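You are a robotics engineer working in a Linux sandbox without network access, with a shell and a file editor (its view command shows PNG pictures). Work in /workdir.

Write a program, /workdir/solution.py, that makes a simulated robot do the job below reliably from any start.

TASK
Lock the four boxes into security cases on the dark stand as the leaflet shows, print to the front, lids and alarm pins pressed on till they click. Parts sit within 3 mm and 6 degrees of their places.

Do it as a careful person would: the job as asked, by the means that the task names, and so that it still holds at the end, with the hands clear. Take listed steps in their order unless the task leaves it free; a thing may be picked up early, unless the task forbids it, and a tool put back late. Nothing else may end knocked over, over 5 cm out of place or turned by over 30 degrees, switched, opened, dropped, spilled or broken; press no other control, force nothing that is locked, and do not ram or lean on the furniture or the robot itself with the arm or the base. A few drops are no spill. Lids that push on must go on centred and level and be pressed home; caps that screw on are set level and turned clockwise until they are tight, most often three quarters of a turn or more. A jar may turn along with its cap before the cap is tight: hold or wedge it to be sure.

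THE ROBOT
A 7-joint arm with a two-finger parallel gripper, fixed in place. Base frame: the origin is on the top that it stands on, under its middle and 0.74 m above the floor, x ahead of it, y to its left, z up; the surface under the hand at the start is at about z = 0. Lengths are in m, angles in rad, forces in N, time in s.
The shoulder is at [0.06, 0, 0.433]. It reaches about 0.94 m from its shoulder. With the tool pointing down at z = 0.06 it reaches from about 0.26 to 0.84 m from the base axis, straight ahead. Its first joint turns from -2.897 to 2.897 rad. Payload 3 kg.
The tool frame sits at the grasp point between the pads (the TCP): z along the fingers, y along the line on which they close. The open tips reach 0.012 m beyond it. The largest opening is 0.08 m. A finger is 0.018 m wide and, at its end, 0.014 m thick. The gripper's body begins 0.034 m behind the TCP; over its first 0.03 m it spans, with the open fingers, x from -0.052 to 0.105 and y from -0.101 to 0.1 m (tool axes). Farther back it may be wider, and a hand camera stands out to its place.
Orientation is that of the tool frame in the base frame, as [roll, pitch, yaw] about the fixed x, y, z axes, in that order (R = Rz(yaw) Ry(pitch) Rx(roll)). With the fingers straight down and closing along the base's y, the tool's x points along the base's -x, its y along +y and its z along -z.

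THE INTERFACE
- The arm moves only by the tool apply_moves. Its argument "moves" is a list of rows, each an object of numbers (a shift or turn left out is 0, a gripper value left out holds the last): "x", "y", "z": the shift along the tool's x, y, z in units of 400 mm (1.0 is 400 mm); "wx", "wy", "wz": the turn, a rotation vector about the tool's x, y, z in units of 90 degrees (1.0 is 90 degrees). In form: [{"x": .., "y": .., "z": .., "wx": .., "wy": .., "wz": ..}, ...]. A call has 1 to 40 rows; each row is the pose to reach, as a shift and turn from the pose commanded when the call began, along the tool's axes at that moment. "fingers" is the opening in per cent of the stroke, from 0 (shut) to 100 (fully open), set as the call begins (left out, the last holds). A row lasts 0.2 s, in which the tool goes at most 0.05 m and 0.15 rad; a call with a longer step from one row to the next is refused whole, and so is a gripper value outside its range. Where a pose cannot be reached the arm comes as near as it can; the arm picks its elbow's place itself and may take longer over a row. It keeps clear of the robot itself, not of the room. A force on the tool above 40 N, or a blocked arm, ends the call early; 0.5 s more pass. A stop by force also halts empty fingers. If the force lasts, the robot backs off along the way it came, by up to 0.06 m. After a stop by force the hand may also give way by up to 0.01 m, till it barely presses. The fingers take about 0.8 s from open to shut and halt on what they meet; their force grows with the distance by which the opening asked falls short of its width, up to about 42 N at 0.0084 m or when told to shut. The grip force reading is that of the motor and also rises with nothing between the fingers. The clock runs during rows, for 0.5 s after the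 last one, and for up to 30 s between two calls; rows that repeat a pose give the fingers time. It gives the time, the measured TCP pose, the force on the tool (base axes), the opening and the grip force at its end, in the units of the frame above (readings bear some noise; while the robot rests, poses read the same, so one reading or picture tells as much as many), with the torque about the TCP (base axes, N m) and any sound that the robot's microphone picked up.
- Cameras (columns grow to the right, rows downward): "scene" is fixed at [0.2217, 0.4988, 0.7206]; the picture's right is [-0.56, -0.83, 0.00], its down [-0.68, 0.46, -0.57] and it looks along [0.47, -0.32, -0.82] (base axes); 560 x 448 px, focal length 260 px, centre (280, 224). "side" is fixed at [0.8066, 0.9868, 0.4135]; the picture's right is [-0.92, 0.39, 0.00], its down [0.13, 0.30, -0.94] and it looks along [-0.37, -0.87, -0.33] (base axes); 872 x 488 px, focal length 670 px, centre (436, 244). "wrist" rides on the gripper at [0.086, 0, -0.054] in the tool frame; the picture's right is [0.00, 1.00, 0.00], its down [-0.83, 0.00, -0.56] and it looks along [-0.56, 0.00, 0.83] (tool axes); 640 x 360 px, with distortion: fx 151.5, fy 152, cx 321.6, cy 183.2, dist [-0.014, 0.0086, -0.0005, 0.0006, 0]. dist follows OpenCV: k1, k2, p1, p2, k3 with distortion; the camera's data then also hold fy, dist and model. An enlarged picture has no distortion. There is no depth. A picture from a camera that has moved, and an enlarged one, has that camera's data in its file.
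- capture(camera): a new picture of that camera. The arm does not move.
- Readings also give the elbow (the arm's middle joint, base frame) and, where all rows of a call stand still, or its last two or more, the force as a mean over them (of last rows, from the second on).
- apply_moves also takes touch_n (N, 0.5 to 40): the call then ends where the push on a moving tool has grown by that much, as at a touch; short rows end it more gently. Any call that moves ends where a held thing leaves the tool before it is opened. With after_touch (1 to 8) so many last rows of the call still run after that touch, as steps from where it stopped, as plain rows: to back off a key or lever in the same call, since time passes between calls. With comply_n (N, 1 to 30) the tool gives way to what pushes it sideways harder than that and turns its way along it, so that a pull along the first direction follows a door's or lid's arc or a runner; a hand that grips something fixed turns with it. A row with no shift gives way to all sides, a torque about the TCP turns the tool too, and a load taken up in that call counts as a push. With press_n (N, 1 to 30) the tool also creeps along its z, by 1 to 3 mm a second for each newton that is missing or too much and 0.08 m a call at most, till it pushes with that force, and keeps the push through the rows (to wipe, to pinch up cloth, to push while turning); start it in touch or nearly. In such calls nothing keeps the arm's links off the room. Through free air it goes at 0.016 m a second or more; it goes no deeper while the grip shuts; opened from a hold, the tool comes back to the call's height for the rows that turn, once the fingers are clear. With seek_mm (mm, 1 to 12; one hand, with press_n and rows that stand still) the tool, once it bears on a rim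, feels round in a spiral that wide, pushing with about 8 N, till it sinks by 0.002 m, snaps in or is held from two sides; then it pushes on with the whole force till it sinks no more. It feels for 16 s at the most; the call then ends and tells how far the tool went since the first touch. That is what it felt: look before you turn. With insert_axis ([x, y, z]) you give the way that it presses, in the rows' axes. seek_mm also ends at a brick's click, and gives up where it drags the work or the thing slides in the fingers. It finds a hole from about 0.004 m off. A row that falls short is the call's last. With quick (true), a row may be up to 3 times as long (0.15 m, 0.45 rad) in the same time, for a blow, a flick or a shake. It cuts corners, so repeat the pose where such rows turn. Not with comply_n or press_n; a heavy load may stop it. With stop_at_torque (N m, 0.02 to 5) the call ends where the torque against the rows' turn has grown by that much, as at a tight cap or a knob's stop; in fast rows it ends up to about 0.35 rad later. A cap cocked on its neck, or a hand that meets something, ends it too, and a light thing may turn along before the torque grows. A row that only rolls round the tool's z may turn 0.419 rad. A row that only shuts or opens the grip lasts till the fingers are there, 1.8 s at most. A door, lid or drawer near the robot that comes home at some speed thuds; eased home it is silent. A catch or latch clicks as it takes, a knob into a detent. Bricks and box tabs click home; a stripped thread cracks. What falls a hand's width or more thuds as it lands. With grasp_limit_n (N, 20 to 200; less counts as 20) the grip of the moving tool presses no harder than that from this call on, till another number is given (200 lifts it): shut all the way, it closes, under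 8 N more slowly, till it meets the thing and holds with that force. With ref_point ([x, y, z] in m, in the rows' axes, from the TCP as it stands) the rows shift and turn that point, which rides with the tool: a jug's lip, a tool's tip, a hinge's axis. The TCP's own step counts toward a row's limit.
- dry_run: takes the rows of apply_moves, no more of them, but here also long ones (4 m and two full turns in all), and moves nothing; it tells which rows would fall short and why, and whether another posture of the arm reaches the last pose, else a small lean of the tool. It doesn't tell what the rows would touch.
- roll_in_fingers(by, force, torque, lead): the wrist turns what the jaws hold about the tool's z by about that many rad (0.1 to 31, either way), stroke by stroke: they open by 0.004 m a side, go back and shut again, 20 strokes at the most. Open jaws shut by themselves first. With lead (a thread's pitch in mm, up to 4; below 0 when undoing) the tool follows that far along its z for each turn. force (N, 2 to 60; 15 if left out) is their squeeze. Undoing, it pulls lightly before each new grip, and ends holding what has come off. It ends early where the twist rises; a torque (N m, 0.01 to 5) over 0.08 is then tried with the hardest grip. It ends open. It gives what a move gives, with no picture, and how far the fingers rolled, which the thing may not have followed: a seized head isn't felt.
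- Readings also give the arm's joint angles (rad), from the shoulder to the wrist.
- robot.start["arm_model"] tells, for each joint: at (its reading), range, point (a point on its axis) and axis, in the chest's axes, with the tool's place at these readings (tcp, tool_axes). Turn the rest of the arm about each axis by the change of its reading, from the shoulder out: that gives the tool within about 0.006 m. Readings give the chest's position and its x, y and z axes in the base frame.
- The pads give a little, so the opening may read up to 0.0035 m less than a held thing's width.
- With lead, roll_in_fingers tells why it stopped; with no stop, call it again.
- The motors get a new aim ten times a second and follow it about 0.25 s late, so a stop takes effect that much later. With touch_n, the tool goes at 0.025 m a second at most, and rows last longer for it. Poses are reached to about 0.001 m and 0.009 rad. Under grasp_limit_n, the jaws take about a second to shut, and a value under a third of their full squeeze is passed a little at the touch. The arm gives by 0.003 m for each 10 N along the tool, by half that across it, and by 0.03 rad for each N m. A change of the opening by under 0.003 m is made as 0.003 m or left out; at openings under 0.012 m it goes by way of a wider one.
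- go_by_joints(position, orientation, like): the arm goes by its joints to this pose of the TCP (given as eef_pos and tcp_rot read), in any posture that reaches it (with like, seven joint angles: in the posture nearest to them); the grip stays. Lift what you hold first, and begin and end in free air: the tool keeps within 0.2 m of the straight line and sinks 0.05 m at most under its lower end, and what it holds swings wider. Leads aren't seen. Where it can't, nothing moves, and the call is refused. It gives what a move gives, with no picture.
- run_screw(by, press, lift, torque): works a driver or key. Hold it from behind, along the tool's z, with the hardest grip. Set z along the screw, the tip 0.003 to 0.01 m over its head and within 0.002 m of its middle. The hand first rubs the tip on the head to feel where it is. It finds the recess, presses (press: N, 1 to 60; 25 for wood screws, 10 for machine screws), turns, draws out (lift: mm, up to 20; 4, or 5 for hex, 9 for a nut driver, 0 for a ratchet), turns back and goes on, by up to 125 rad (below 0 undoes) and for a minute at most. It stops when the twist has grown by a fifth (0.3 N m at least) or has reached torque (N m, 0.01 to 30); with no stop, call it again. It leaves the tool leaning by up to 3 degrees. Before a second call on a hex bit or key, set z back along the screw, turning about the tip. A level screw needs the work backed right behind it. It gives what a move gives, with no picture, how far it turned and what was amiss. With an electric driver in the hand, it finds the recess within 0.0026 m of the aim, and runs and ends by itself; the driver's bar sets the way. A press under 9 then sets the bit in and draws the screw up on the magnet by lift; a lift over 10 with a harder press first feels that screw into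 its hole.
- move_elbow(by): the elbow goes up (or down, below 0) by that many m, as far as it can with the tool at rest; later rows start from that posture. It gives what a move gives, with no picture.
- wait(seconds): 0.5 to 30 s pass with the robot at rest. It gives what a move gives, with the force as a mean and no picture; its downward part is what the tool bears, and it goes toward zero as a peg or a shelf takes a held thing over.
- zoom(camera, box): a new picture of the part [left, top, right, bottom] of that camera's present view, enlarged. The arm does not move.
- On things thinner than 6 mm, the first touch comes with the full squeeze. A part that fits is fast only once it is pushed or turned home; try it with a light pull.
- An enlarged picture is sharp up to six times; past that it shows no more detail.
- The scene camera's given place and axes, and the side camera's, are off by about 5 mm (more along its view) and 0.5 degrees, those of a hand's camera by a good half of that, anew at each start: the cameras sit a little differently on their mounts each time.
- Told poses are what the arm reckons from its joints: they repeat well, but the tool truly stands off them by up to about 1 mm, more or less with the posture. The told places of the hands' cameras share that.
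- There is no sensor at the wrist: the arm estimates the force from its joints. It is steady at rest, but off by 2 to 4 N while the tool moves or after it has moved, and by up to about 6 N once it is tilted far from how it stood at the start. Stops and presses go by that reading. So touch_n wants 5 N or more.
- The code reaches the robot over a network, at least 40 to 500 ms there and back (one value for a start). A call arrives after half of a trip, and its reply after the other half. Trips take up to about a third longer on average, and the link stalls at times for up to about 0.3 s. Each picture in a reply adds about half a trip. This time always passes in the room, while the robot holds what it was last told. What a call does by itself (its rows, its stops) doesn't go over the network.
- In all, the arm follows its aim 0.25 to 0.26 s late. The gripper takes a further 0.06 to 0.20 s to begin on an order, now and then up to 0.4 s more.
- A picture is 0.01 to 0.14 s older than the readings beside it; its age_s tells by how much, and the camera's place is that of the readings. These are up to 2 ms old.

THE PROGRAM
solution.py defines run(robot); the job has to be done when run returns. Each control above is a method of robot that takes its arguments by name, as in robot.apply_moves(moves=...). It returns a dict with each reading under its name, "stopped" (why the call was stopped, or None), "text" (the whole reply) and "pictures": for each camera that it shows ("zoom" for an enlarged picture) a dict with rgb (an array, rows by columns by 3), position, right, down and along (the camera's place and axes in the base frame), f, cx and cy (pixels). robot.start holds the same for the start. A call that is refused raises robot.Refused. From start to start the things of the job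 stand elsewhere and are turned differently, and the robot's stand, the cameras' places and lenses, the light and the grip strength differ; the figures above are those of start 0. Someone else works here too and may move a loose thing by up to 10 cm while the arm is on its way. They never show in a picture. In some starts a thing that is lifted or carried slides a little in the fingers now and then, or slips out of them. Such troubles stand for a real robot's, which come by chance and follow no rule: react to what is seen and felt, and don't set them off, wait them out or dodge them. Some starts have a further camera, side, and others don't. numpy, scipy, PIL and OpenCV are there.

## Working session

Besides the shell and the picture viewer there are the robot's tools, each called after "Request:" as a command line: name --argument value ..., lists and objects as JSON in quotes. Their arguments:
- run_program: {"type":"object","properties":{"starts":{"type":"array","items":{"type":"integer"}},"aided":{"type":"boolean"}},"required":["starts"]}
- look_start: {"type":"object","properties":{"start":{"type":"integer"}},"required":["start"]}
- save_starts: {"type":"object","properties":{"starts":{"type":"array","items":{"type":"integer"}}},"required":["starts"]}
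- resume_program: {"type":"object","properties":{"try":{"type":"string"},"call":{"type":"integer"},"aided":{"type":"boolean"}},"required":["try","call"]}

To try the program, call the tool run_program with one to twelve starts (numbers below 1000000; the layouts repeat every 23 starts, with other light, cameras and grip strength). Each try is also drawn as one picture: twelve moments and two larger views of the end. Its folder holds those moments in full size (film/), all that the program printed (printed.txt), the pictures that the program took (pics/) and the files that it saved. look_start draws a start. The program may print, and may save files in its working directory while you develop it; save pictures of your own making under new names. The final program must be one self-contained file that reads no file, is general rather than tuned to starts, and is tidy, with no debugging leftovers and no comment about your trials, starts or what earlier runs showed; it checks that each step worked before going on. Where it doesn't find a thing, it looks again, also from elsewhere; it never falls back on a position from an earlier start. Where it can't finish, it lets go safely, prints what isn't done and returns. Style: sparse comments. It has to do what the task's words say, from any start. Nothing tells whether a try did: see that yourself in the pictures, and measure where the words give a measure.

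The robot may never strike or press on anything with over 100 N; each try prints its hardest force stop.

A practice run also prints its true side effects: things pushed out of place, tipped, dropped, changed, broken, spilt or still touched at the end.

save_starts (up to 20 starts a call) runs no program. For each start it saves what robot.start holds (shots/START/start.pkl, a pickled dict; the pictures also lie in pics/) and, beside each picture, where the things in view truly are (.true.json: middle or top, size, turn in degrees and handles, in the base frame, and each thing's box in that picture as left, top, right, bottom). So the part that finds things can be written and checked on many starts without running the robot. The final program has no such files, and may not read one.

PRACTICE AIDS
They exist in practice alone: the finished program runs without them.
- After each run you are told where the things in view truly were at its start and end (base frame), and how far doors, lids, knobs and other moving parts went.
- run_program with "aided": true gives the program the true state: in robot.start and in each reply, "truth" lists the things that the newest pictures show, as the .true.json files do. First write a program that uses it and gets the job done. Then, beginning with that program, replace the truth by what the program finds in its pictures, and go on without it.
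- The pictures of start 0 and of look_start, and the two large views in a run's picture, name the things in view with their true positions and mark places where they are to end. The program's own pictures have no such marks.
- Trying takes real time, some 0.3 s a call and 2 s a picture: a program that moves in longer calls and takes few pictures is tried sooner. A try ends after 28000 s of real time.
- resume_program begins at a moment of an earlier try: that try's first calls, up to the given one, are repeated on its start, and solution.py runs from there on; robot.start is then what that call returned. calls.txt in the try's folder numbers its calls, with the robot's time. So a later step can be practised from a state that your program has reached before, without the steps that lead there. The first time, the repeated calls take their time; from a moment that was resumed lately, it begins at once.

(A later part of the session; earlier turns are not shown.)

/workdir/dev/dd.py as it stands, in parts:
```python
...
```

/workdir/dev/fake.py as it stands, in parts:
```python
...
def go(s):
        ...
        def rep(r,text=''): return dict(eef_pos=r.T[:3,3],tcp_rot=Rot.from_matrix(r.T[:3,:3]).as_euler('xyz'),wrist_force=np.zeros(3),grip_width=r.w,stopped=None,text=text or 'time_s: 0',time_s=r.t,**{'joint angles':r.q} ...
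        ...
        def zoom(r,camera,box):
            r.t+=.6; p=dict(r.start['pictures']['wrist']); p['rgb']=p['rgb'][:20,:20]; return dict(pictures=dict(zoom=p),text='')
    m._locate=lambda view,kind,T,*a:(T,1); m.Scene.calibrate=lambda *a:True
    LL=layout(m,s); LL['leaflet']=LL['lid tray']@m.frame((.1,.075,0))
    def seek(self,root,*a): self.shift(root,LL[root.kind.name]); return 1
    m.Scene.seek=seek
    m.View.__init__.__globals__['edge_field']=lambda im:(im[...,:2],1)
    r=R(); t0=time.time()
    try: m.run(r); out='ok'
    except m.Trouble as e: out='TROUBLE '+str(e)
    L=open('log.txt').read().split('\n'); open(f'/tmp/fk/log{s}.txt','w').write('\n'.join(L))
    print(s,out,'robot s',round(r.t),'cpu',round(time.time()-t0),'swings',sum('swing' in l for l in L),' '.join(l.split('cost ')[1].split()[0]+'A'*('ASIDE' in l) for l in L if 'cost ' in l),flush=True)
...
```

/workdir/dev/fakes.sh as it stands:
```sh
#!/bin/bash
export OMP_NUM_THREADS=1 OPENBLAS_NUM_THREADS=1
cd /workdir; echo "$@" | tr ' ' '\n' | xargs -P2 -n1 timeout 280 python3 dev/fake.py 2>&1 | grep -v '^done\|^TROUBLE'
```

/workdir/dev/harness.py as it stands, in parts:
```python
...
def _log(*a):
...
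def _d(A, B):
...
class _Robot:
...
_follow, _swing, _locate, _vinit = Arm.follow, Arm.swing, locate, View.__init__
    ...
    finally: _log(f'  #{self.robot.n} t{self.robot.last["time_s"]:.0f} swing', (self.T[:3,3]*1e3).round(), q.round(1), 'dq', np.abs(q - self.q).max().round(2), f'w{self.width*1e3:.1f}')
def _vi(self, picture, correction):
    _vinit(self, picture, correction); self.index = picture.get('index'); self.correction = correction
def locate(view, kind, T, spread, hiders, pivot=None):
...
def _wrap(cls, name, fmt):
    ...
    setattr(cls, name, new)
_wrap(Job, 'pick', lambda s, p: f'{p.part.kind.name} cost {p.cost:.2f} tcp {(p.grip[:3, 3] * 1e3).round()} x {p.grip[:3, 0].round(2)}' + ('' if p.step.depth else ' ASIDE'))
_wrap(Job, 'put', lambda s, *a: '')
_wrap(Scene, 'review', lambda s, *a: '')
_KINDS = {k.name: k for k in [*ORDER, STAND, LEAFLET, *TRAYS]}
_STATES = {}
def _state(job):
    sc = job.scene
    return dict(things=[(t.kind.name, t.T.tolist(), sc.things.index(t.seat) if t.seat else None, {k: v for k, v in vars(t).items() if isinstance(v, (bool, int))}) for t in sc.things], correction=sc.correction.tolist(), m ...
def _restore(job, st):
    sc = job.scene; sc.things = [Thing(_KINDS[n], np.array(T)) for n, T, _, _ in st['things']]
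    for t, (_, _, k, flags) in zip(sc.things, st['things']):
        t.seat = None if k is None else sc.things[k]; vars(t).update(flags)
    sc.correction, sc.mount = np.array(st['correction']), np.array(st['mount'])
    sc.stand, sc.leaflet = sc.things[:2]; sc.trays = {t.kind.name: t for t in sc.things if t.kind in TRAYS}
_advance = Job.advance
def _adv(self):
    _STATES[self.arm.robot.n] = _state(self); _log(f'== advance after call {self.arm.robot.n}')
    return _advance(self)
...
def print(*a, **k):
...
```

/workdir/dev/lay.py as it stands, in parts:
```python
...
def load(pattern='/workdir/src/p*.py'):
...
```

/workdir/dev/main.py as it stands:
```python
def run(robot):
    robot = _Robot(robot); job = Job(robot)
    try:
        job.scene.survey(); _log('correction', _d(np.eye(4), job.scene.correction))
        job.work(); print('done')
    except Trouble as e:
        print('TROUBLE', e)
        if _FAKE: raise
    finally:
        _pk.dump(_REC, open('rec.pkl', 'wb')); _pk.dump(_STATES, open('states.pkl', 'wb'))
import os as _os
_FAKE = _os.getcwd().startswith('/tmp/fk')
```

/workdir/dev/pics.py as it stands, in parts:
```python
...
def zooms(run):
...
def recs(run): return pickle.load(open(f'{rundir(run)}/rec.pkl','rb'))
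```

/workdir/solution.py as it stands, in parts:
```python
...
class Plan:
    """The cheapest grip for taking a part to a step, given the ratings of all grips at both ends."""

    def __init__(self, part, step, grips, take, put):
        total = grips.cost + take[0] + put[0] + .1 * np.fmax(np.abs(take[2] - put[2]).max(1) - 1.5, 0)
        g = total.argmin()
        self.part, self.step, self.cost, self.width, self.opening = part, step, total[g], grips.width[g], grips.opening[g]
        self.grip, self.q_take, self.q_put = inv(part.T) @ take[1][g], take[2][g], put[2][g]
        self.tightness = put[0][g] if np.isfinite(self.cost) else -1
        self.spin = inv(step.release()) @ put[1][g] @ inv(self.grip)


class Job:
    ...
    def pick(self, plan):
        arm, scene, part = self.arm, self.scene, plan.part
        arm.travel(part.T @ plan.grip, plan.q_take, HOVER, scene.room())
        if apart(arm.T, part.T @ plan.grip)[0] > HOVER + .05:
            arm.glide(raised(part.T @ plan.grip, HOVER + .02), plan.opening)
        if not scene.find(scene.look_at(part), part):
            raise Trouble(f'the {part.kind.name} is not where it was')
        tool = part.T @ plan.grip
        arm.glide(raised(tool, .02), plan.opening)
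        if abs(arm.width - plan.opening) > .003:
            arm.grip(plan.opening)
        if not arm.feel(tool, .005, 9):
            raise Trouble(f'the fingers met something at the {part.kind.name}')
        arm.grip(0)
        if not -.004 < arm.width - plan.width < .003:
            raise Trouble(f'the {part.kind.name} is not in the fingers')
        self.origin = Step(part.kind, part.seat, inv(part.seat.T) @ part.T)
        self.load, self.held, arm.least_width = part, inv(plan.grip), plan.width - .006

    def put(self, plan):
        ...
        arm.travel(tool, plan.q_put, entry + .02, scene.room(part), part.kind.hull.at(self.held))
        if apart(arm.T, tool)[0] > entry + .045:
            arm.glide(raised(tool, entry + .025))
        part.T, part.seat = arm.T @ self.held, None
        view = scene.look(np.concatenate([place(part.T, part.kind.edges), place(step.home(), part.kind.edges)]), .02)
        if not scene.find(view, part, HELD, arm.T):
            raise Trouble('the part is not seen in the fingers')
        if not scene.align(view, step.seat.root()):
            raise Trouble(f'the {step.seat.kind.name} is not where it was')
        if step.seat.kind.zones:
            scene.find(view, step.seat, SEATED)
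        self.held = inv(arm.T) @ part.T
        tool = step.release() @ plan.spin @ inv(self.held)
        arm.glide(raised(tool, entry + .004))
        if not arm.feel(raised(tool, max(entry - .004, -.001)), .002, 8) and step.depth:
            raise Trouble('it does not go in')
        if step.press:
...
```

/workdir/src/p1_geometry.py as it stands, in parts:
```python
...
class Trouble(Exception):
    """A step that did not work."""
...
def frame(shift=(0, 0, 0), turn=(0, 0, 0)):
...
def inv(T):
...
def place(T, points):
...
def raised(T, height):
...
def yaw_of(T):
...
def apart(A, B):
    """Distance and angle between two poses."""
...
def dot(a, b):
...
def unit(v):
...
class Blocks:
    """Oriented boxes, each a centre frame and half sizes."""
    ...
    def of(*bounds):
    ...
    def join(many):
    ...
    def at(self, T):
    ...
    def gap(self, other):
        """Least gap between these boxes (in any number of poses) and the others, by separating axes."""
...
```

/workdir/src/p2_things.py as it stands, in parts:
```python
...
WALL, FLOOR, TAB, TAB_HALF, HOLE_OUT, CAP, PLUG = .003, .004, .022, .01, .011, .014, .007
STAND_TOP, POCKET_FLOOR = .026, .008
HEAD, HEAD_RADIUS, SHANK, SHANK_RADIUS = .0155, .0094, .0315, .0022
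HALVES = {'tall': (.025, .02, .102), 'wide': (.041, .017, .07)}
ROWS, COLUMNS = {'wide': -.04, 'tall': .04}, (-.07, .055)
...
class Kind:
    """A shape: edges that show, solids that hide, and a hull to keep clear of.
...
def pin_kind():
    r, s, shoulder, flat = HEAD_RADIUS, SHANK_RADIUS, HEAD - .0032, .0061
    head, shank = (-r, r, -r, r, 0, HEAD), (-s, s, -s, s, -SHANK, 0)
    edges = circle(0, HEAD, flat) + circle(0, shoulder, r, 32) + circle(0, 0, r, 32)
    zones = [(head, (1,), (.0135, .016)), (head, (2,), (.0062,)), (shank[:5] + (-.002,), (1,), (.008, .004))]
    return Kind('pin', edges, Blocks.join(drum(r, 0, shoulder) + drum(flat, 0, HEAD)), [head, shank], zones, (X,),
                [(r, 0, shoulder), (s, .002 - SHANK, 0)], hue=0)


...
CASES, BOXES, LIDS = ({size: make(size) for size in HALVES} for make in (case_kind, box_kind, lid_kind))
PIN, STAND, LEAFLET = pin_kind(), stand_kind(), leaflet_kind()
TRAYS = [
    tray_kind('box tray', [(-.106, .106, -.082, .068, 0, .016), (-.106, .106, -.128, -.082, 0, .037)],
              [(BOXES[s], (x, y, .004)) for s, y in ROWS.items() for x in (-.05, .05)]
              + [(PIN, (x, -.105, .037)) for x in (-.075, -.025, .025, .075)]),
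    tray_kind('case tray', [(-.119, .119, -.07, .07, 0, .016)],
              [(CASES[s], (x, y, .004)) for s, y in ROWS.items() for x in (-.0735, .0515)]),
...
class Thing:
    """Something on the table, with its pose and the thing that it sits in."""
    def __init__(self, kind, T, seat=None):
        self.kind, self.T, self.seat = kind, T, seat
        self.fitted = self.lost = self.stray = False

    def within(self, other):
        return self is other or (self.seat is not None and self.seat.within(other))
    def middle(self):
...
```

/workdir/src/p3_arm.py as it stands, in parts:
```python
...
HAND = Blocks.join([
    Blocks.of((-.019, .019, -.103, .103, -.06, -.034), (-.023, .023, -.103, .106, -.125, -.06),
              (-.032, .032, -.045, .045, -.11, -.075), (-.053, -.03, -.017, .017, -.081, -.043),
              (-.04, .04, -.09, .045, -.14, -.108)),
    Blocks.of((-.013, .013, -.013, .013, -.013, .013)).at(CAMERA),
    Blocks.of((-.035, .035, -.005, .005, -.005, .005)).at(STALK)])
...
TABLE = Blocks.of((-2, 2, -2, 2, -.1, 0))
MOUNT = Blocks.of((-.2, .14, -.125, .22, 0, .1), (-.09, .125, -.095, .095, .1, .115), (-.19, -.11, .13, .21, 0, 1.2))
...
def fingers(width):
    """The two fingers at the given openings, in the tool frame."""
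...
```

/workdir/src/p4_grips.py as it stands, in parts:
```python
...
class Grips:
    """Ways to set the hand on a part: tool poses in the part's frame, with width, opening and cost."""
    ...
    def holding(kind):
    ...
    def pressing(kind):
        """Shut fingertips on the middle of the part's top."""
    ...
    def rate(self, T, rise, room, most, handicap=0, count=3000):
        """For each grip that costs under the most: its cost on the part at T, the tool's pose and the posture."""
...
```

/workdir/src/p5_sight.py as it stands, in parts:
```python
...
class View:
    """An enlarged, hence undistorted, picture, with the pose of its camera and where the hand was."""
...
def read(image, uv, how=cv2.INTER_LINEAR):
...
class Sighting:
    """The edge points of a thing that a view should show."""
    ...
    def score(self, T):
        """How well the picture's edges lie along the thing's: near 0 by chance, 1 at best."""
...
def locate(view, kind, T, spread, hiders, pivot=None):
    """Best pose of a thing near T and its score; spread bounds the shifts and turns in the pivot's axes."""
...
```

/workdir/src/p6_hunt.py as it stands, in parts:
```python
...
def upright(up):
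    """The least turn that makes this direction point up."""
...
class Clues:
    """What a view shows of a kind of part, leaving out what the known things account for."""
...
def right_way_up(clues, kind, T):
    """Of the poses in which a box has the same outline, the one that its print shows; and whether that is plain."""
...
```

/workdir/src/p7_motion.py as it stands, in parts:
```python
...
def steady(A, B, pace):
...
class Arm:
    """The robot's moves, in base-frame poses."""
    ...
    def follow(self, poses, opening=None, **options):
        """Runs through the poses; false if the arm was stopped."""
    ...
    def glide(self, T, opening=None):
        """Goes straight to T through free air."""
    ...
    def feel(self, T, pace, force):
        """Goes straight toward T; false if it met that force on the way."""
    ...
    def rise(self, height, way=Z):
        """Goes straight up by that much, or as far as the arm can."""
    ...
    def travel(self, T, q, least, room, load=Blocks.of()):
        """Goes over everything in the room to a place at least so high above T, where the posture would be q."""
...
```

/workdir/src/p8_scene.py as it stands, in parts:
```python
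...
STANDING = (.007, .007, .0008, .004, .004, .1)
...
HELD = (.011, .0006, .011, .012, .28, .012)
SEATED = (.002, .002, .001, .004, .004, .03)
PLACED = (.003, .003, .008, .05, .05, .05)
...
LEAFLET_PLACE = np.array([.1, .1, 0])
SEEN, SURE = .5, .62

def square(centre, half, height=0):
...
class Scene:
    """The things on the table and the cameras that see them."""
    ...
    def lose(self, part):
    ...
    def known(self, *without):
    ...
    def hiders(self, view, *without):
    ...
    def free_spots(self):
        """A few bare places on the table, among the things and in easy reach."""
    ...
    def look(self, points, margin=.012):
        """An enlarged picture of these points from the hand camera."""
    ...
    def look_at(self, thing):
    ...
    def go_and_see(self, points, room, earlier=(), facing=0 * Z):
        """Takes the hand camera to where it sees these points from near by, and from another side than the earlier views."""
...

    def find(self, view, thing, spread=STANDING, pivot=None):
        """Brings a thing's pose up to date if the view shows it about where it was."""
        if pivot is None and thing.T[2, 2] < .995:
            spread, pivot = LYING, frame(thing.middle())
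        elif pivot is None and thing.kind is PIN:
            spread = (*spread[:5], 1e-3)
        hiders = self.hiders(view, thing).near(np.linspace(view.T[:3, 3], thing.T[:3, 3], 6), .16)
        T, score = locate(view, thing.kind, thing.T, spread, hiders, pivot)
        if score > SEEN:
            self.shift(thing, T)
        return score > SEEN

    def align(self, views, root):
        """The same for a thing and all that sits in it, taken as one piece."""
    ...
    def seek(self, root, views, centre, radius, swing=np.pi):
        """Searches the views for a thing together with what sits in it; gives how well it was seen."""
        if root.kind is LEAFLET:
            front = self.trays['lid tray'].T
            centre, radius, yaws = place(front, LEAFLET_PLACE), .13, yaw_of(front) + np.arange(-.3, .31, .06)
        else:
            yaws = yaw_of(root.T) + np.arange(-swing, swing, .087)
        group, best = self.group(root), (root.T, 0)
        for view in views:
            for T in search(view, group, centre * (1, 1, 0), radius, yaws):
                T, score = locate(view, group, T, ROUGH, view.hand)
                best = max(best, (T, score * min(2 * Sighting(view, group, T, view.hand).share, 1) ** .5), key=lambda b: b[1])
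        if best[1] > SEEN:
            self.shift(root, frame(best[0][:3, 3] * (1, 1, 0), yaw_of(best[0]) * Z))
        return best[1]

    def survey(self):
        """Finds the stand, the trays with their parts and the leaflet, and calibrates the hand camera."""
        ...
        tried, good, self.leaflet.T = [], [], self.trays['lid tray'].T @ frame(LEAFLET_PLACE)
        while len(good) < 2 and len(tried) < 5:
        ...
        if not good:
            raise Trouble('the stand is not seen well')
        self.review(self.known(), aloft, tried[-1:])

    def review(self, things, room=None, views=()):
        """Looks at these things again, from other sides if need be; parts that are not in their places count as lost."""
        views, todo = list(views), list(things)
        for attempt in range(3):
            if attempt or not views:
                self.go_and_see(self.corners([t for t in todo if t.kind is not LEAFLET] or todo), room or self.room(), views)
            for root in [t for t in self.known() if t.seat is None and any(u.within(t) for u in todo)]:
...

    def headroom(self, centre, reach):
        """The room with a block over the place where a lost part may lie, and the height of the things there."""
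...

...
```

View /workdir/tmp/a.png

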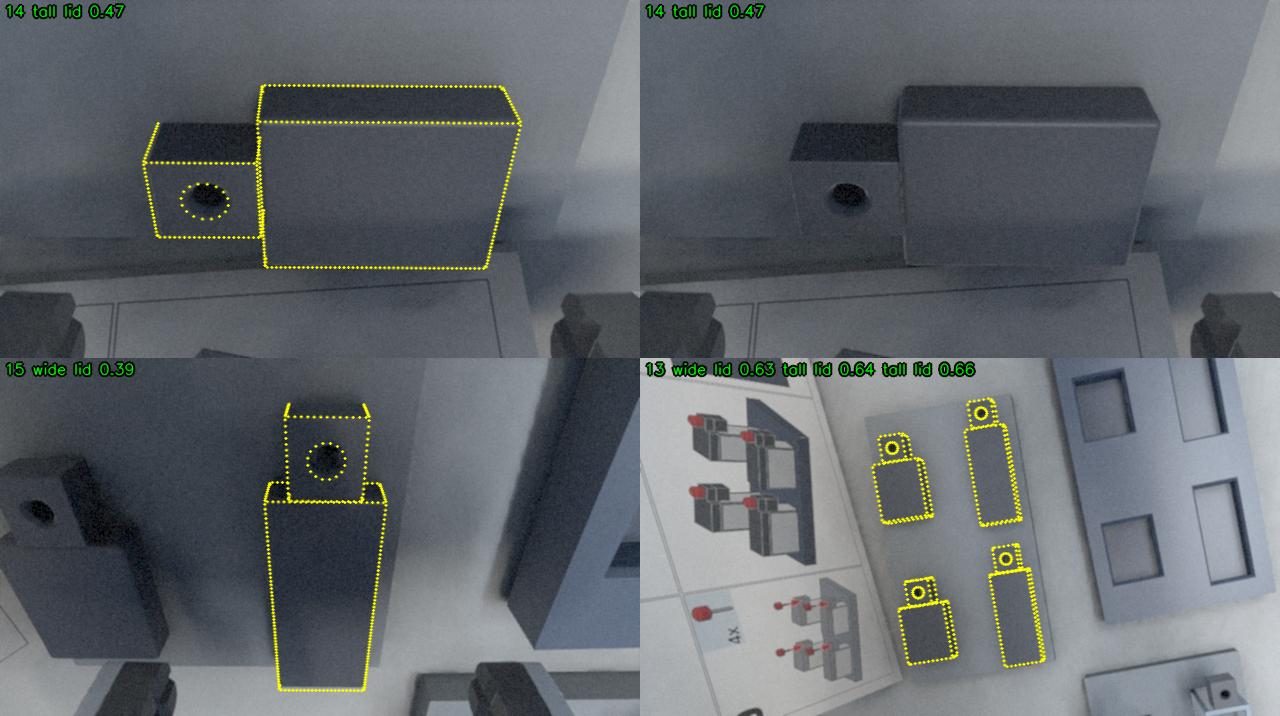

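```bash
cd /workdir/dev; cat > sc.py <<'E'
from dd import *
import cv2
m=load('/workdir/src/p[1-5]*.py'); np.set_printoptions(suppress=True,linewidth=200); rng=np.random.default_rng(0)
BL=(0,.8,1.3,1.8)
for run in ['009_start10','009_start5','009_start8','008_start1','008_start7','008_start9','008_start2','008_start3']:
    Zs=zooms(run); R=[r for r in recs(run) if r['index'] and r['score']>.35 and r['kind'].split()[-1] in('lid','case','box','pin')]; rows=[]
    for r in R[::max(len(R)//40,1)]:
        v=m.View(Zs[r['index']],r['correction']); K=m.Kind('',r['edges'],m.Blocks(*r['solids']),rounds=r['rounds']); H=m.Blocks(*r['hiders'])
        s=m.Sighting(v,K,r['R'],H); a=rng.uniform(0,6.3); D=m.frame((.018*np.cos(a),.018*np.sin(a),0))@r['R']
        Tf,_=m.locate(v,K,D,(.007,.007,.001,.004,.004,.1),H); sf=m.Sighting(v,K,Tf,H); n0=v.noise; row=[n0,v.f/np.linalg.norm(v.T[:3,3]-r['R'][:3,3])/1e3]
        for b in BL:
            im=cv2.GaussianBlur(v.image,(0,0),b) if b else v.image
            gy,gx=np.gradient(im,axis=(0,1)); t=cv2.GaussianBlur(np.dstack([m.dot(gx,gx)-m.dot(gy,gy),2*m.dot(gx,gy),m.dot(gx,gx)+m.dot(gy,gy)]),(0,0),.7)
            n=max(np.sqrt(np.quantile(t[...,2],.35)),.012); v.field=t[...,:2]/(t[...,2:]+9*n*n); row+=[s.score(r['R']),sf.score(Tf) if sf.share>.3 else 0]
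        rows.append(row)
    A=np.array(rows); print(run,len(A),'noise',np.median(A[:,0]).round(3),'px/mm',np.quantile(A[:,1],[0,.5,1]).round(1))
    for i,b in enumerate(BL): print('    ',b,'true',np.quantile(A[:,2+2*i],[0,.1,.5]).round(2),'false',np.quantile(A[:,3+2*i],[.5,.9,1]).round(2))
E
timeout 550 python3 sc.py
```

```text
009_start10 25 noise 0.078 px/mm [0.8 1.  4.5]
     0 true [0.4  0.57 0.73] false [0.18 0.35 0.64]
     0.8 true [0.45 0.61 0.76] false [0.21 0.39 0.67]
     1.3 true [0.49 0.58 0.75] false [0.22 0.42 0.69]
     1.8 true [0.5  0.55 0.74] false [0.22 0.43 0.69]
009_start5 25 noise 0.053 px/mm [0.9 1.2 3.4]
     0 true [0.63 0.66 0.8 ] false [0.18 0.34 0.54]
     0.8 true [0.63 0.66 0.8 ] false [0.21 0.35 0.55]
     1.3 true [0.57 0.65 0.79] false [0.22 0.37 0.55]
     1.8 true [0.52 0.61 0.77] false [0.22 0.38 0.55]
009_start8 25 noise 0.044 px/mm [0.6 1.  4.5]
     0 true [0.62 0.72 0.82] false [0.18 0.42 0.57]
     0.8 true [0.63 0.73 0.82] false [0.19 0.43 0.58]
     1.3 true [0.57 0.72 0.8 ] false [0.2  0.43 0.59]
     1.8 true [0.51 0.66 0.77] false [0.21 0.42 0.59]
008_start1 43 noise 0.044 px/mm [1.  2.3 4. ]
     0 true [0.43 0.65 0.79] false [0.21 0.47 0.59]
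     0.8 true [0.42 0.64 0.79] false [0.22 0.47 0.6 ]
     1.3 true [0.38 0.62 0.77] false [0.23 0.47 0.6 ]
     1.8 true [0.35 0.61 0.74] false [0.23 0.46 0.6 ]
008_start7 33 noise 0.089 px/mm [0.8 1.1 2.3]
     0 true [0.48 0.57 0.73] false [0.19 0.26 0.36]
     0.8 true [0.52 0.61 0.76] false [0.2  0.28 0.38]
     1.3 true [0.53 0.64 0.77] false [0.2  0.31 0.39]
     1.8 true [0.51 0.64 0.76] false [0.2  0.34 0.39]
008_start9 52 noise 0.066 px/mm [0.8 1.9 2.9]
     0 true [0.49 0.59 0.73] false [0.15 0.34 0.59]
     0.8 true [0.51 0.6  0.74] false [0.15 0.36 0.61]
     1.3 true [0.45 0.59 0.73] false [0.16 0.38 0.62]
     1.8 true [0.38 0.56 0.71] false [0.16 0.4  0.61]
008_start2 51 noise 0.036 px/mm [0.9 1.7 3.7]
     0 true [0.65 0.7  0.85] false [0.23 0.43 0.5 ]
     0.8 true [0.62 0.7  0.84] false [0.25 0.43 0.53]
     1.3 true [0.58 0.68 0.82] false [0.26 0.43 0.54]
     1.8 true [0.53 0.65 0.79] false [0.26 0.45 0.55]
008_start3 44 noise 0.035 px/mm [0.7 0.9 2.1]
     0 true [0.42 0.76 0.86] false [0.23 0.44 0.76]
     0.8 true [0.44 0.74 0.85] false [0.23 0.46 0.76]
     1.3 true [0.45 0.7  0.83] false [0.24 0.47 0.75]
     1.8 true [0.45 0.66 0.81] false [0.22 0.48 0.73]
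```

```bash
cd /workdir/src
python3 - <<'E'
p='p8_scene.py'; s=open(p).read()
s=s.replace('''        T, score = locate(view, thing.kind, thing.T, spread, hiders, pivot)
        if score > SEEN:
            self.shift(thing, T)
        return score > SEEN
''','''        return self.accept(thing, *locate(view, thing.kind, thing.T, spread, hiders, pivot))
''')
s=s.replace('''        if score > SEEN:
            self.shift(root, T)
        return score > SEEN
''','''        return self.accept(root, T, score)
''')
s=s.replace('''    def find(self, view, thing''','''    def accept(self, thing, T, score):
        """Takes a fit over if it is good enough; the more it surprises, the better it has to be."""
        corners = thing.kind.hull.corners()
        moved = np.linalg.norm(place(T, corners) - place(thing.T, corners), axis=1).mean()
        if good := score > np.interp(moved, (.0025, .008), (FAINT, SEEN)):
            self.shift(thing, T)
        return good

    def find(self, view, thing''')
s=s.replace("SEEN, SURE = .5, .62","FAINT, SEEN, SURE = .34, .5, .62")
s=s.replace("        self.review(self.known(), aloft, tried[-1:])","        self.review(aloft, tried[-1:])")
s=s.replace('''    def review(self, things, room=None, views=()):
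        """Looks at these things again, from other sides if need be; parts that are not in their places count as lost."""
        views, todo = list(views), list(things)
''','''    def review(self, room, views=()):
        """Looks at everything again, from other sides if need be; parts that are not in their places count as lost."""
        views, todo = list(views), self.known()
''').replace("or todo), room or self.room(), views)","or todo), room, views)")
a=s.index("    def headroom(")
s=s[:a]+'''    def height(self, centre, reach):
        corners = self.corners(self.known(self.leaflet))
        return corners[np.linalg.norm((corners - centre)[:, :2], axis=1) < reach, 2].max(initial=0)

    def go_aloft(self):
        """Lifts the hand; gives the room with a layer over the table for things whose places are in doubt."""
        arm, hand = self.arm, Blocks.join([HAND, fingers(self.arm.width)])
        layer = max(self.height(0, 2) + .025, .135)
        arm.rise(max(layer + .03 - hand.at(arm.T).corners()[:, 2].min(), .002))
        return Blocks.join([self.room(), TABLE.at(frame(min(layer, hand.at(arm.T).corners()[:, 2].min() - .02) * Z))])

    def track_down(self, part):
        """Searches for a lost part round the place where it last was, and then farther out."""
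        last, found = part.middle() * (1, 1, 0), []
        around = last + .28 * frame(turn=np.outer(np.arange(6), np.pi / 3 * Z))[:, :3, 0]
        for centre in [last, *sorted(around, key=lambda c: np.linalg.norm(c - self.stand.T[:3, 3]))]:
            with contextlib.suppress(Trouble):
                found += self.search_round(part, centre, self.go_aloft())
            if any(score > .55 for _, score in found):
                break
        T, score = max(found, key=lambda f: f[1], default=(None, 0))
        if score < .4:
            return False
        part.T, part.lost, part.stray = T, False, True
        return True

    def search_round(self, part, centre, room, radius=.19):
        """Poses, with their scores, in which a lost part seems to lie: low down first, then on top of things."""
        kind, views, found = part.kind, [], []
        for _ in range(3):
            self.go_and_see(square(centre, .11, .02), room, views)
            views.append(self.look(square(centre, .14, .02), .04))
        for root in [self.stand, *self.trays.values()]:
            if np.linalg.norm(root.T[:3, 3] - centre) < radius + .13:
                self.align(views, root)
        clues, top = [Clues(v, kind, self.known()) for v in views], self.height(centre, radius)
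        solids = Blocks.join([TABLE, MOUNT] + [t.kind.solids.at(t.T) for t in self.known()])
        for ceiling in (.045, top + .008)[:1 + int(top > .04)]:
            T, score = hunt(clues, kind, solids, centre, radius, ceiling)
            if score > .4:
                found.append(self.confirm(kind, T, room, solids))
                if found[-1][1] > .55:
                    break
        return found

    def confirm(self, kind, T, room, solids):
        """Looks at a likely pose from close by; at a box from more sides, till its print is plain."""
        views, plain = [], True
        while len(views) < 2 or not plain and len(views) < 5:
            points = kind.hull.at(T).corners()
            self.go_and_see(points, room, views, T[:3, 1] * bool(kind.patches and views))
            views.append(self.look(points, .03))
            if len(views) > 1:
                clues = [Clues(v, kind, self.known()) for v in views]
                T, score = hunt(clues, kind, solids, points.mean(0), .03, max(points[:, 2].min(), 0) + .015)
                if kind.patches and score > .4:
                    T, plain = right_way_up(clues, kind, T)
        return T, score
'''
open(p,'w').write(s)
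p='p2_things.py'; s=open(p).read()
s=s.replace("        self.fitted = self.lost = self.stray = False\n","        self.fitted = self.lost = self.stray = False\n        self.troubles = 0\n")
open(p,'w').write(s)
E
cat > p9_job.py <<'E'


# ---------------------------------------------------------------- the job

HOVER, LIFT, PATIENCE = .04, .07, 7
ORDER = (CASES['wide'], CASES['tall'], BOXES['tall'], BOXES['wide'], LIDS['wide'], LIDS['tall'], PIN)
NUDGES = ((0, 0), (.0015, 0), (-.0015, 0), (.003, 0), (-.003, 0), (0, .0012), (0, -.0012))


class Step:
    """Where a part is to go: its pose in its seat (or on the table), and how deep it goes in.

    A final step is one that the leaflet shows; the others only set a part down for a while.
    """

    def __init__(self, kind, seat, spot, depth=0, final=False):
        self.kind, self.seat, self.spot, self.depth, self.final = kind, seat, spot, depth, final
        self.press = final and kind in (PIN, *LIDS.values())
        # The fingers do not fit into a case, so a box slides the last of its way.
        self.slide = .0225 if final and kind in BOXES.values() else 0
        self.entry = depth - self.slide

    def home(self):
        return self.seat.T @ self.spot if self.seat else self.spot

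    def release(self):
        return raised(self.home(), self.slide)

    def holds(self, part):
        """Whether the part is in this place, or lacks only the last push."""
        D = inv(self.home()) @ part.T
        return (np.linalg.norm(D[:2, 3]) < .004 and abs(D[2, 3]) < (.009 if self.press else .005 if self.slide else .0035)
                and np.arccos(min(D[2, 2], 1)) < (.14 if self.press else .06) and (self.kind is PIN or abs(yaw_of(D)) < .1))


class Plan:
    """The cheapest grip for taking a part to a step, given the ratings of all grips at both ends."""

    def __init__(self, part, step, grips, take, put):
        total = grips.cost + take[0] + put[0] + .1 * np.fmax(np.abs(take[2] - put[2]).max(1) - 1.5, 0)
        g = total.argmin()
        self.part, self.step, self.cost, self.width, self.opening = part, step, total[g], grips.width[g], grips.opening[g]
        self.grip, self.q_take, self.q_put = inv(part.T) @ take[1][g], take[2][g], put[2][g]
        self.tightness = put[0][g] if np.isfinite(self.cost) else -1
        self.spin = inv(step.release()) @ put[1][g] @ inv(self.grip)


class Planner:
    """Decides which part goes where next, and by which grip."""

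    def __init__(self, scene):
        self.scene, self.grips = scene, {kind: Grips.holding(kind) for kind in ORDER}

    def loose(self, kind):
        return [t for t in self.scene.known() if t.kind is kind and not t.fitted and t.troubles < PATIENCE]

    def steps(self, kind):
        """The places for the parts of a kind, as far as the steps before them are done."""
        def fitted(wanted):
            return [t for t in self.scene.things if t.kind is wanted and t.fitted]

        if kind is PIN:
            return [Step(kind, lid, frame((a + HOLE_OUT, 0, CAP)), SHANK, True) for size, (a, _, _) in HALVES.items() for lid in fitted(LIDS[size])]
        size = kind.name.split()[0]
        if kind is CASES[size]:
            return [Step(kind, self.scene.stand, frame((x, ROWS[size], POCKET_FLOOR)), STAND_TOP - POCKET_FLOOR, True) for x in COLUMNS]
        if kind is BOXES[size]:
            return [Step(kind, case, frame(FLOOR * Z), HALVES[size][2] - FLOOR, True) for case in fitted(CASES[size])]
        return [Step(kind, box.seat, frame(HALVES[size][2] * Z), PLUG, True) for box in fitted(BOXES[size])]

    def open_steps(self, kind):
        placed = [t.T for t in self.scene.things if t.kind is kind and t.fitted]
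        return [s for s in self.steps(kind) if all(apart(T, s.home())[0] > .03 for T in placed)]

    def plans(self, parts, steps, most):
        grips, scene = self.grips[steps[0].kind], self.scene
        takes = [grips.rate(p.T, LIFT, scene.room(p), most) for p in parts]
        room = scene.room(*[p for p in parts if p.stray])
        puts = [grips.rate(s.release(), max(s.entry + .025, HOVER), room, most) for s in steps]
        return [[Plan(p, s, grips, take, put) for p, take in zip(parts, takes)] for s, put in zip(steps, puts)]

    def share_out(self, parts, steps):
        """Pairs parts with like steps, and gives the plan for the tightest place, which is best done first."""
        n = min(len(parts), len(steps))
        pairings = [list(zip(rows, columns)) for rows in itertools.combinations(range(len(steps)), n)
                    for columns in itertools.permutations(range(len(parts)), n)]
        for most in (.4, 1.4, np.inf):
            table = self.plans(parts, steps, most)
            best = min(([table[i][j] for i, j in pairs] for pairs in pairings), key=lambda plans: sum(min(p.cost, 100) ** 2 for p in plans))
            if max(p.cost for p in best) < most + .4:
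                break
        return max(best, key=lambda p: p.tightness)

    def choose(self, steps):
        """The next move toward these like steps. Parts that have strayed come first, by way of the table if need be."""
        kind, stand = steps[0].kind, self.scene.stand
        for part in (p for other in ORDER if other is not kind for p in self.loose(other) if p.stray):
            if part.kind.hull.at(part.T).gap(STAND.hull.at(raised(stand.T, np.arange(5) * .03))[...]).min() < .01:
                return self.regrasp(part)
        parts = self.loose(kind)
        if stray := next((p for p in parts if p.stray), None):
            plan = self.share_out([stray], steps)
            return plan if plan.cost < 2.5 else self.regrasp(stray, steps, plan)
        if kind is CASES['tall'] and (plan := self.make_way(steps)):
            return plan
        plan = self.share_out(parts, steps)
        return plan if np.isfinite(plan.cost) else self.regrasp(min(parts, key=lambda p: p.troubles), steps)

    def perches(self, kind, up):
        """Places to set a part down with that side up: on the table, or a pin in its rack."""
        scene, steps = self.scene, []
        if kind is PIN and up[2] > .5:
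            tray = scene.trays['box tray']
            steps = [Step(PIN, tray, frame(spot), SHANK) for part, spot in tray.kind.parts if part is PIN]
            return [s for s in steps if all(apart(t.T, s.home())[0] > .02 for t in scene.known())]
        for spot, yaw in itertools.product(scene.free_spots(), np.arange(8) * np.pi / 4):
            T = frame(turn=(yaw + yaw_of(scene.stand.T)) * Z) @ upright(up)
            corners = kind.hull.at(T).corners()
            T[:3, 3] = spot - np.r_[(corners.min(0) + corners.max(0))[:2] / 2, corners[:, 2].min()]
            steps.append(Step(kind, None, T))
        standing = Blocks.join([MOUNT] + [t.kind.hull.at(t.T) for t in scene.known()])
        return [s for s in steps if kind.hull.at(s.home()).gap(standing) > .012]

    def regrasp(self, part, steps=(), direct=None):
        """A plan that sets a part down so that it is easier to take to these steps, unless the direct plan is as good."""
        kind, grips, room = part.kind, self.grips[part.kind], self.scene.room(part)
        take = grips.rate(part.T, LIFT, room, np.inf)
        options = [(direct.cost, direct)] if direct else []
        for rank, up in enumerate(kind.rests):
            plans = [Plan(part, s, grips, take, grips.rate(s.home(), s.depth + HOVER, room, np.inf, take[0], 50)) for s in self.perches(kind, up)]
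            for plan in sorted((p for p in plans if np.isfinite(p.cost)), key=lambda p: p.cost)[:4]:
                later = Thing(kind, plan.step.home())
                later.stray = True
                onward = min((row[0].cost for row in self.imagine([part], [later], steps, 4)), default=0) if steps else 0
                options.append((.5 + plan.cost + min(onward, 6 + rank) + rank, plan))
            if any(cost < 3 + rank for cost, _ in options):
                break
        cost, plan = min(options, key=lambda o: o[0], default=(np.inf, None))
        if not np.isfinite(cost):
            part.troubles += 2
            raise Trouble(f'no grip on the {kind.name}')
        return plan

    def imagine(self, gone, come, steps, most):
        """The plans for the first thing that would come, were the others there too and some things gone."""
        things = self.scene.things
        self.scene.things = [t for t in things if t not in gone] + come
        table = self.plans(come[:1], steps, most)
        self.scene.things = things
        return table

    def make_way(self, blockers):
        """Sets aside, on the emptied side of the case tray, the wide lids that the tall cases would leave no room to take."""
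        scene, kind = self.scene, LIDS['wide']
        tray, cases = scene.trays['case tray'], [t for t in scene.things if t.kind is blockers[0].kind and not t.fitted]
        steps = [Step(kind, t, frame(HALVES['wide'][2] * Z), PLUG, True) for t in scene.things if t.kind is CASES['wide'] and t.fitted]
        spots = [Step(kind, tray, frame((x, -.035, .016 + PLUG), yaw * Z)) for x in (.1, .04, -.02, -.08) for yaw in (np.pi / 2, -np.pi / 2)]

        def later(lid, T, most):
            come = [Thing(kind, T)] + [Thing(b.kind, b.home()) for b in blockers]
            return max((row[0].cost for row in self.imagine([lid] + cases, come, steps, most)), default=0)

        for lid in self.loose(kind):
            if lid.seat is scene.trays['lid tray'] and later(lid, lid.T, .8) > .8:
                free = [s for s in spots if kind.hull.at(s.home()).gap(scene.room(lid, tray)) > .005]
                for most in (.6, np.inf) if free else ():
                    for plan in sorted((row[0] for row in self.plans([lid], free, most)), key=lambda p: p.cost):
                        if plan.cost < most and later(lid, plan.step.home(), most) < most:
                            return plan
        return None

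    def way_down(self, plan, held, q):
        """A plan that sets down the part that is in the hand."""
        part, room = plan.part, self.scene.room(plan.part)
        grip = Grips(part.kind, [(inv(held), plan.width, 0)], .012)
        take = np.zeros(1), [part.T @ inv(held)], q[None]
        for up in part.kind.rests:
            plans = [Plan(part, s, grip, take, grip.rate(s.home(), s.depth + HOVER, room, np.inf)) for s in self.perches(part.kind, up)]
            if plans and np.isfinite((best := min(plans, key=lambda p: p.cost)).cost):
                return best
        raise Trouble(f'no place to set the {part.kind.name} down')


class Job:
    def __init__(self, robot):
        self.arm = Arm(robot)
        self.scene = Scene(robot, self.arm)
        self.planner = Planner(self.scene)
        self.plan = self.held = None
        self.doubt = False

    def approach(self, part, grip, q, opening):
        """Takes the hand over a part and looks at it once more; gives the tool's pose at the part."""
        arm, scene = self.arm, self.scene
        arm.travel(part.T @ grip, q, HOVER, scene.room())
        if apart(arm.T, part.T @ grip)[0] > HOVER + .05:
            arm.glide(raised(part.T @ grip, HOVER + .02), opening)
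        if not scene.find(scene.look_at(part), part):
            raise Trouble(f'the {part.kind.name} is not where it was')
        return part.T @ grip

    def pick(self, plan):
        arm, part = self.arm, plan.part
        tool = self.approach(part, plan.grip, plan.q_take, plan.opening)
        way = unit(Z - tool[2, 1] * tool[:3, 1])
        arm.glide(frame((.02 + .01 * part.stray) * way) @ tool, plan.opening)
        if abs(arm.width - plan.opening) > .003:
            arm.grip(plan.opening)
        if arm.feel(tool, .005, 9) or apart(arm.T, tool)[0] < .0025:
            arm.grip(0)
            if -.004 < arm.width - plan.width < .003:
                self.held, arm.least_width = inv(plan.grip), max(plan.width - .006, plan.width / 3)
                part.seat = None
                return
            arm.grip(plan.opening)
        arm.rise(.03, way)
        self.scene.lose(part)
        raise Trouble(f'the fingers missed the {part.kind.name}')

    def sight_in(self, plan):
        """Sees how the part lies in the fingers and where its seat is; gives the tool's pose that joins them."""
        arm, scene, part, step = self.arm, self.scene, plan.part, plan.step
        part.T = expected = arm.T @ self.held
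        view = scene.look(np.concatenate([place(part.T, part.kind.edges), place(step.home(), part.kind.edges)]), .02)
        if not scene.find(view, part, HELD, arm.T) and step.final:
            raise Trouble(f'the {part.kind.name} is not seen in the fingers')
        if part.kind in BOXES.values():
            # A box's distance shows poorly, but what slides in the fingers goes down rather than sideways.
            pad = place(inv(self.held), .004 * Z)
            ray, shift = unit(place(part.T, pad) - view.T[:3, 3]), place(part.T, pad) - place(expected, pad)
            part.T = frame(ray * np.clip(-shift[:2] @ ray[:2] / (ray[:2] @ ray[:2] + .04), -.0045, .002)) @ part.T
        self.held = inv(arm.T) @ part.T
        if step.seat and not scene.align([view], step.seat.root()):
            raise Trouble(f'the {step.seat.kind.name} is not where it was')
        if step.seat and step.seat.kind.zones:
            scene.find(view, step.seat, SEATED)
        return step.release() @ plan.spin @ inv(self.held)

    def press(self, tool):
        """Pushes harder and harder, by aiming beyond the tool's pose at home, till there is a click."""
        arm, clicks = self.arm, self.arm.clicks
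        for beyond in (.005, .0075, .0105):
            if not arm.follow(steady(arm.aim, raised(tool, -beyond), .003)) or arm.clicks > clicks:
                break
        arm.follow(steady(arm.aim, tool, .005))
        return arm.clicks > clicks

    def put(self, plan):
        arm, scene, part, step = self.arm, self.scene, plan.part, plan.step
        entry, tool = step.entry, step.release() @ plan.spin @ inv(self.held)
        arm.travel(tool, plan.q_put, entry + .02, scene.room(part), part.kind.hull.at(self.held))
        if apart(arm.T, tool)[0] > entry + .045:
            arm.glide(raised(tool, entry + .025))
        clicks = arm.clicks
        for along, across in NUDGES:
            tool = self.sight_in(plan)
            tool[:3, 3] += along * unit(np.cross(tool[:3, 1], Z)) + across * tool[:3, 1]
            arm.glide(raised(tool, entry + .004))
            if arm.feel(raised(tool, entry - .004 if entry else -.002), .002, 8) or not entry:
                break
            arm.glide(raised(tool, entry + .02))
        else:
            raise Trouble(f'the {part.kind.name} does not go in')
        if entry > PLUG and not arm.feel(raised(tool, .002 * step.press), .005, 16 if step.press else 10) and apart(arm.T, tool)[0] > .004:
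            raise Trouble(f'the {part.kind.name} jams')
        if step.press:
            self.press(tool)
        arm.grip(plan.opening)
        part.T, part.seat, part.stray, self.held = step.home(), step.seat, step.home()[2, 2] < .9, None
        arm.rise(HOVER)
        self.check(part, step, arm.clicks > clicks)

    def check(self, part, step, clicked):
        """Looks whether the part that was let go is in its place."""
        scene, view = self.scene, self.scene.look_at(part)
        if step.press and clicked:
            part.T, part.fitted = step.home(), True
        elif not scene.find(view, part, PLACED if step.final else STANDING) or step.final and not step.holds(part):
            scene.lose(part)
            raise Trouble(f'the {part.kind.name} did not end in its place')
        elif step.final and not step.press:
            part.T, part.fitted = step.home(), True

    def push_home(self, part, step):
        """Presses a lid or pin that lies in its place with the shut fingertips."""
        arm, pushes = self.arm, Grips.pressing(part.kind)
        part.T = step.home()
        rating = pushes.rate(part.T, HOVER, self.scene.room(part), np.inf)
        self.plan = plan = Plan(part, step, pushes, rating, rating)
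        if not np.isfinite(plan.cost):
            raise Trouble(f'no room to press the {part.kind.name}')
        arm.grip(0)
        arm.travel(part.T @ plan.grip, plan.q_take, HOVER, self.scene.room())
        tool, clicks = part.T @ plan.grip, arm.clicks
        arm.glide(raised(tool, .014))
        if arm.feel(raised(tool, .002), .003, 16) or apart(arm.T, tool)[0] < .005:
            self.press(tool)
        arm.rise(HOVER)
        if arm.clicks == clicks:
            raise Trouble(f'the {part.kind.name} does not click')

    def advance(self):
        """Does the next thing; false when nothing is left that can be done."""
        scene, planner = self.scene, self.planner
        if self.held is not None:
            self.plan = planner.way_down(self.plan, self.held, self.arm.q)
            self.put(self.plan)
        elif lost := next((t for t in scene.things if t.lost and t.troubles < PATIENCE), None):
            if not scene.track_down(lost):
                lost.troubles += 4
                print(f'the {lost.kind.name} is not found')
        elif self.doubt:
            self.doubt = False
            scene.review(scene.go_aloft())
        elif steps := next((s for kind in ORDER if planner.loose(kind) and (s := planner.open_steps(kind))), None):
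            for part, step in itertools.product(planner.loose(steps[0].kind), steps):
                if step.holds(part):
                    if step.press:
                        self.push_home(part, step)
                    part.T, part.seat, part.fitted, part.stray = step.home(), step.seat, True, False
                    return True
            self.plan = planner.choose(steps)
            self.pick(self.plan)
            self.put(self.plan)
        else:
            return False
        return True

    def recover(self):
        """Takes stock after a step that did not work."""
        arm, least = self.arm, self.arm.least_width
        arm.least_width, self.doubt = -1, True
        arm.follow([arm.aim])
        if self.plan:
            self.plan.part.troubles += 1
        if self.held is not None and arm.width > least:
            arm.least_width = least
        elif self.held is not None:
            self.plan.part.T, self.held = arm.T @ self.held, None
            self.scene.lose(self.plan.part)

    def work(self):
        self.scene.survey()
        for _ in range(90):
            try:
                if not self.advance():
                    return
            except Trouble as trouble:
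                print(trouble)
                self.recover()

    def stand_clear(self):
        """Lets go of anything still held, as low down as it can, and takes the hand up."""
        arm = self.arm
        arm.least_width = -1
        if self.held is not None:
            arm.feel(raised(arm.aim, -arm.aim[2, 3]), .005, 6)
            arm.grip(self.plan.opening)
        arm.rise(.1)

    def undone(self):
        counts = {kind.name: (4 if kind is PIN else 2) - sum(t.kind is kind and t.fitted for t in self.scene.things) for kind in ORDER}
        return ', '.join(f'{count} x {name}' for name, count in counts.items() if count)


def run(robot):
    job = Job(robot)
    for stage in (job.work, job.stand_clear):
        try:
            stage()
        except (Trouble, robot.Refused) as trouble:
            print(trouble)
    print(f'Not in place: {job.undone()}.' if job.undone() else 'All four boxes are locked in their cases.')
E
python3 - <<'E'
p='/workdir/src/p9_job.py'; s=open(p).read()
s=s.replace('''            if part.kind.hull.at(part.T).gap(STAND.hull.at(raised(stand.T, np.arange(5) * .03))[...]).min() < .01:
''','''            if Blocks.of((-.14, .14, -.085, .085, 0, .2)).at(stand.T).gap(part.kind.hull.at(part.T)) < 0:
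''')
open(p,'w').write(s)
p='/workdir/src/p2_things.py'; s=open(p).read()
s=s.replace("[head, shank], zones, (X,),","[head, shank], zones, (Z, X),")
open(p,'w').write(s)
p='/workdir/dev/harness.py'; s=open(p).read()
s=s.replace('''def _vi(self, picture, correction):
    _vinit(self, picture, correction);''','''def _vi(self, picture, correction=np.eye(4), hand=Blocks.of()):
    _vinit(self, picture, correction, hand);''')
s=s.replace("('' if p.step.depth else ' ASIDE'))","('' if p.step.final else f' ASIDE up {p.step.home()[2, :3].round(1)} at {(p.step.home()[:3, 3] * 1e3).round()}'))")
s=s.replace('''_wrap(Scene, 'review', lambda s, *a: '')''','''_wrap(Scene, 'review', lambda s, *a: '')
_wrap(Planner, 'regrasp', lambda s, p, *a: f'{p.kind.name} direct {a[1].cost if len(a) > 1 else None}')
_wrap(Job, 'push_home', lambda s, p, *a: p.kind.name)
_wrap(Scene, 'search_round', lambda s, p, c, *a: f'{p.kind.name} {(c * 1e3).round()}')
_hunt = hunt; _HUNTS = []
def hunt(clues, kind, solids, centre, radius, ceiling):
    t0 = _time.process_time(); T, score = _hunt(clues, kind, solids, centre, radius, ceiling)
    _log(f'  HUNT {[c.view.index for c in clues]} {kind.name} {score:.2f} at', (place(T, kind.hull.T[0, :3, 3]) * 1e3).round(), 'up', T[2, :3].round(2), f'ceil {ceiling:.3f} cpu {_time.process_time() - t0:.0f}')
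    for c in clues:
        _REC.append(dict(index=c.view.index, correction=c.view.correction, kind=kind.name, T=T, R=T, score=score, hiders=(c.hiders.T, c.hiders.half), edges=kind.edges, solids=(kind.solids.T, kind.solids.half), rounds=kind.rounds, hand=(c.view.hand.T, c.view.hand.half), hunt=(centre, radius, ceiling), state=_state(_JOB[0]), pivot=None))
    return T, score
_JOB = []; _jinit = Job.__init__
def _ji(self, robot):
    _jinit(self, robot); _JOB.append(self)
Job.__init__ = _ji''')
open(p,'w').write(s)
open('/workdir/dev/main.py','w').write('''_run = run
def run(robot):
    try: _run(_Robot(robot))
    finally:
        _log('correction', _d(np.eye(4), _JOB[-1].scene.correction))
        _pk.dump(_REC, open('rec.pkl', 'wb')); _pk.dump(_STATES, open('states.pkl', 'wb'))
''')
p='/workdir/dev/fake.py'; s=open(p).read()
s=s.replace("            r.t+=.8\n","            r.t+=.8\n            if fingers is None and 'touch_n' not in k and len(moves)<=3 and moves[-1]['z']>.005: return r.rep('heard: snap')\n")
s=s.replace("    try: m.run(r); out='ok'\n    except m.Trouble as e: out='TROUBLE '+str(e)\n","    m._print=lambda *a,**k: print(*a,**k) if 'file' in k or not str(a[0]).startswith('All') else None\n    m.run(r); out=''\n")
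open(p,'w').write(s)
E
cd /workdir; dev/build.sh dev dev/main.py; mkdir -p /tmp/fk; timeout 570 dev/fakes.sh 1 9
```

```text
1771 solution.py
1  robot s 428 cpu 77 swings 38 0.93 1.10 0.06A 0.15A 0.01 0.01 0.21 0.24 0.34 0.71 0.03 0.02 0.65 0.65 0.50 0.52 0.63 0.66
   unreachable row [ 0.262 -0.082  0.136]
the arm fell short of its aim
   unreachable row [ 0.255 -0.087  0.136]
the arm fell short of its aim
   unreachable row [ 0.255 -0.087  0.206]
the arm fell short of its aim
9  robot s 603 cpu 242 swings 55 1.06 0.94 0.09A 0.25A 0.73 0.73 0.72 0.72 0.20 0.99 0.74 2.06 1.36 1.05 0.34 1.51 1.34 3.48 1.33 0.91 0.43
```

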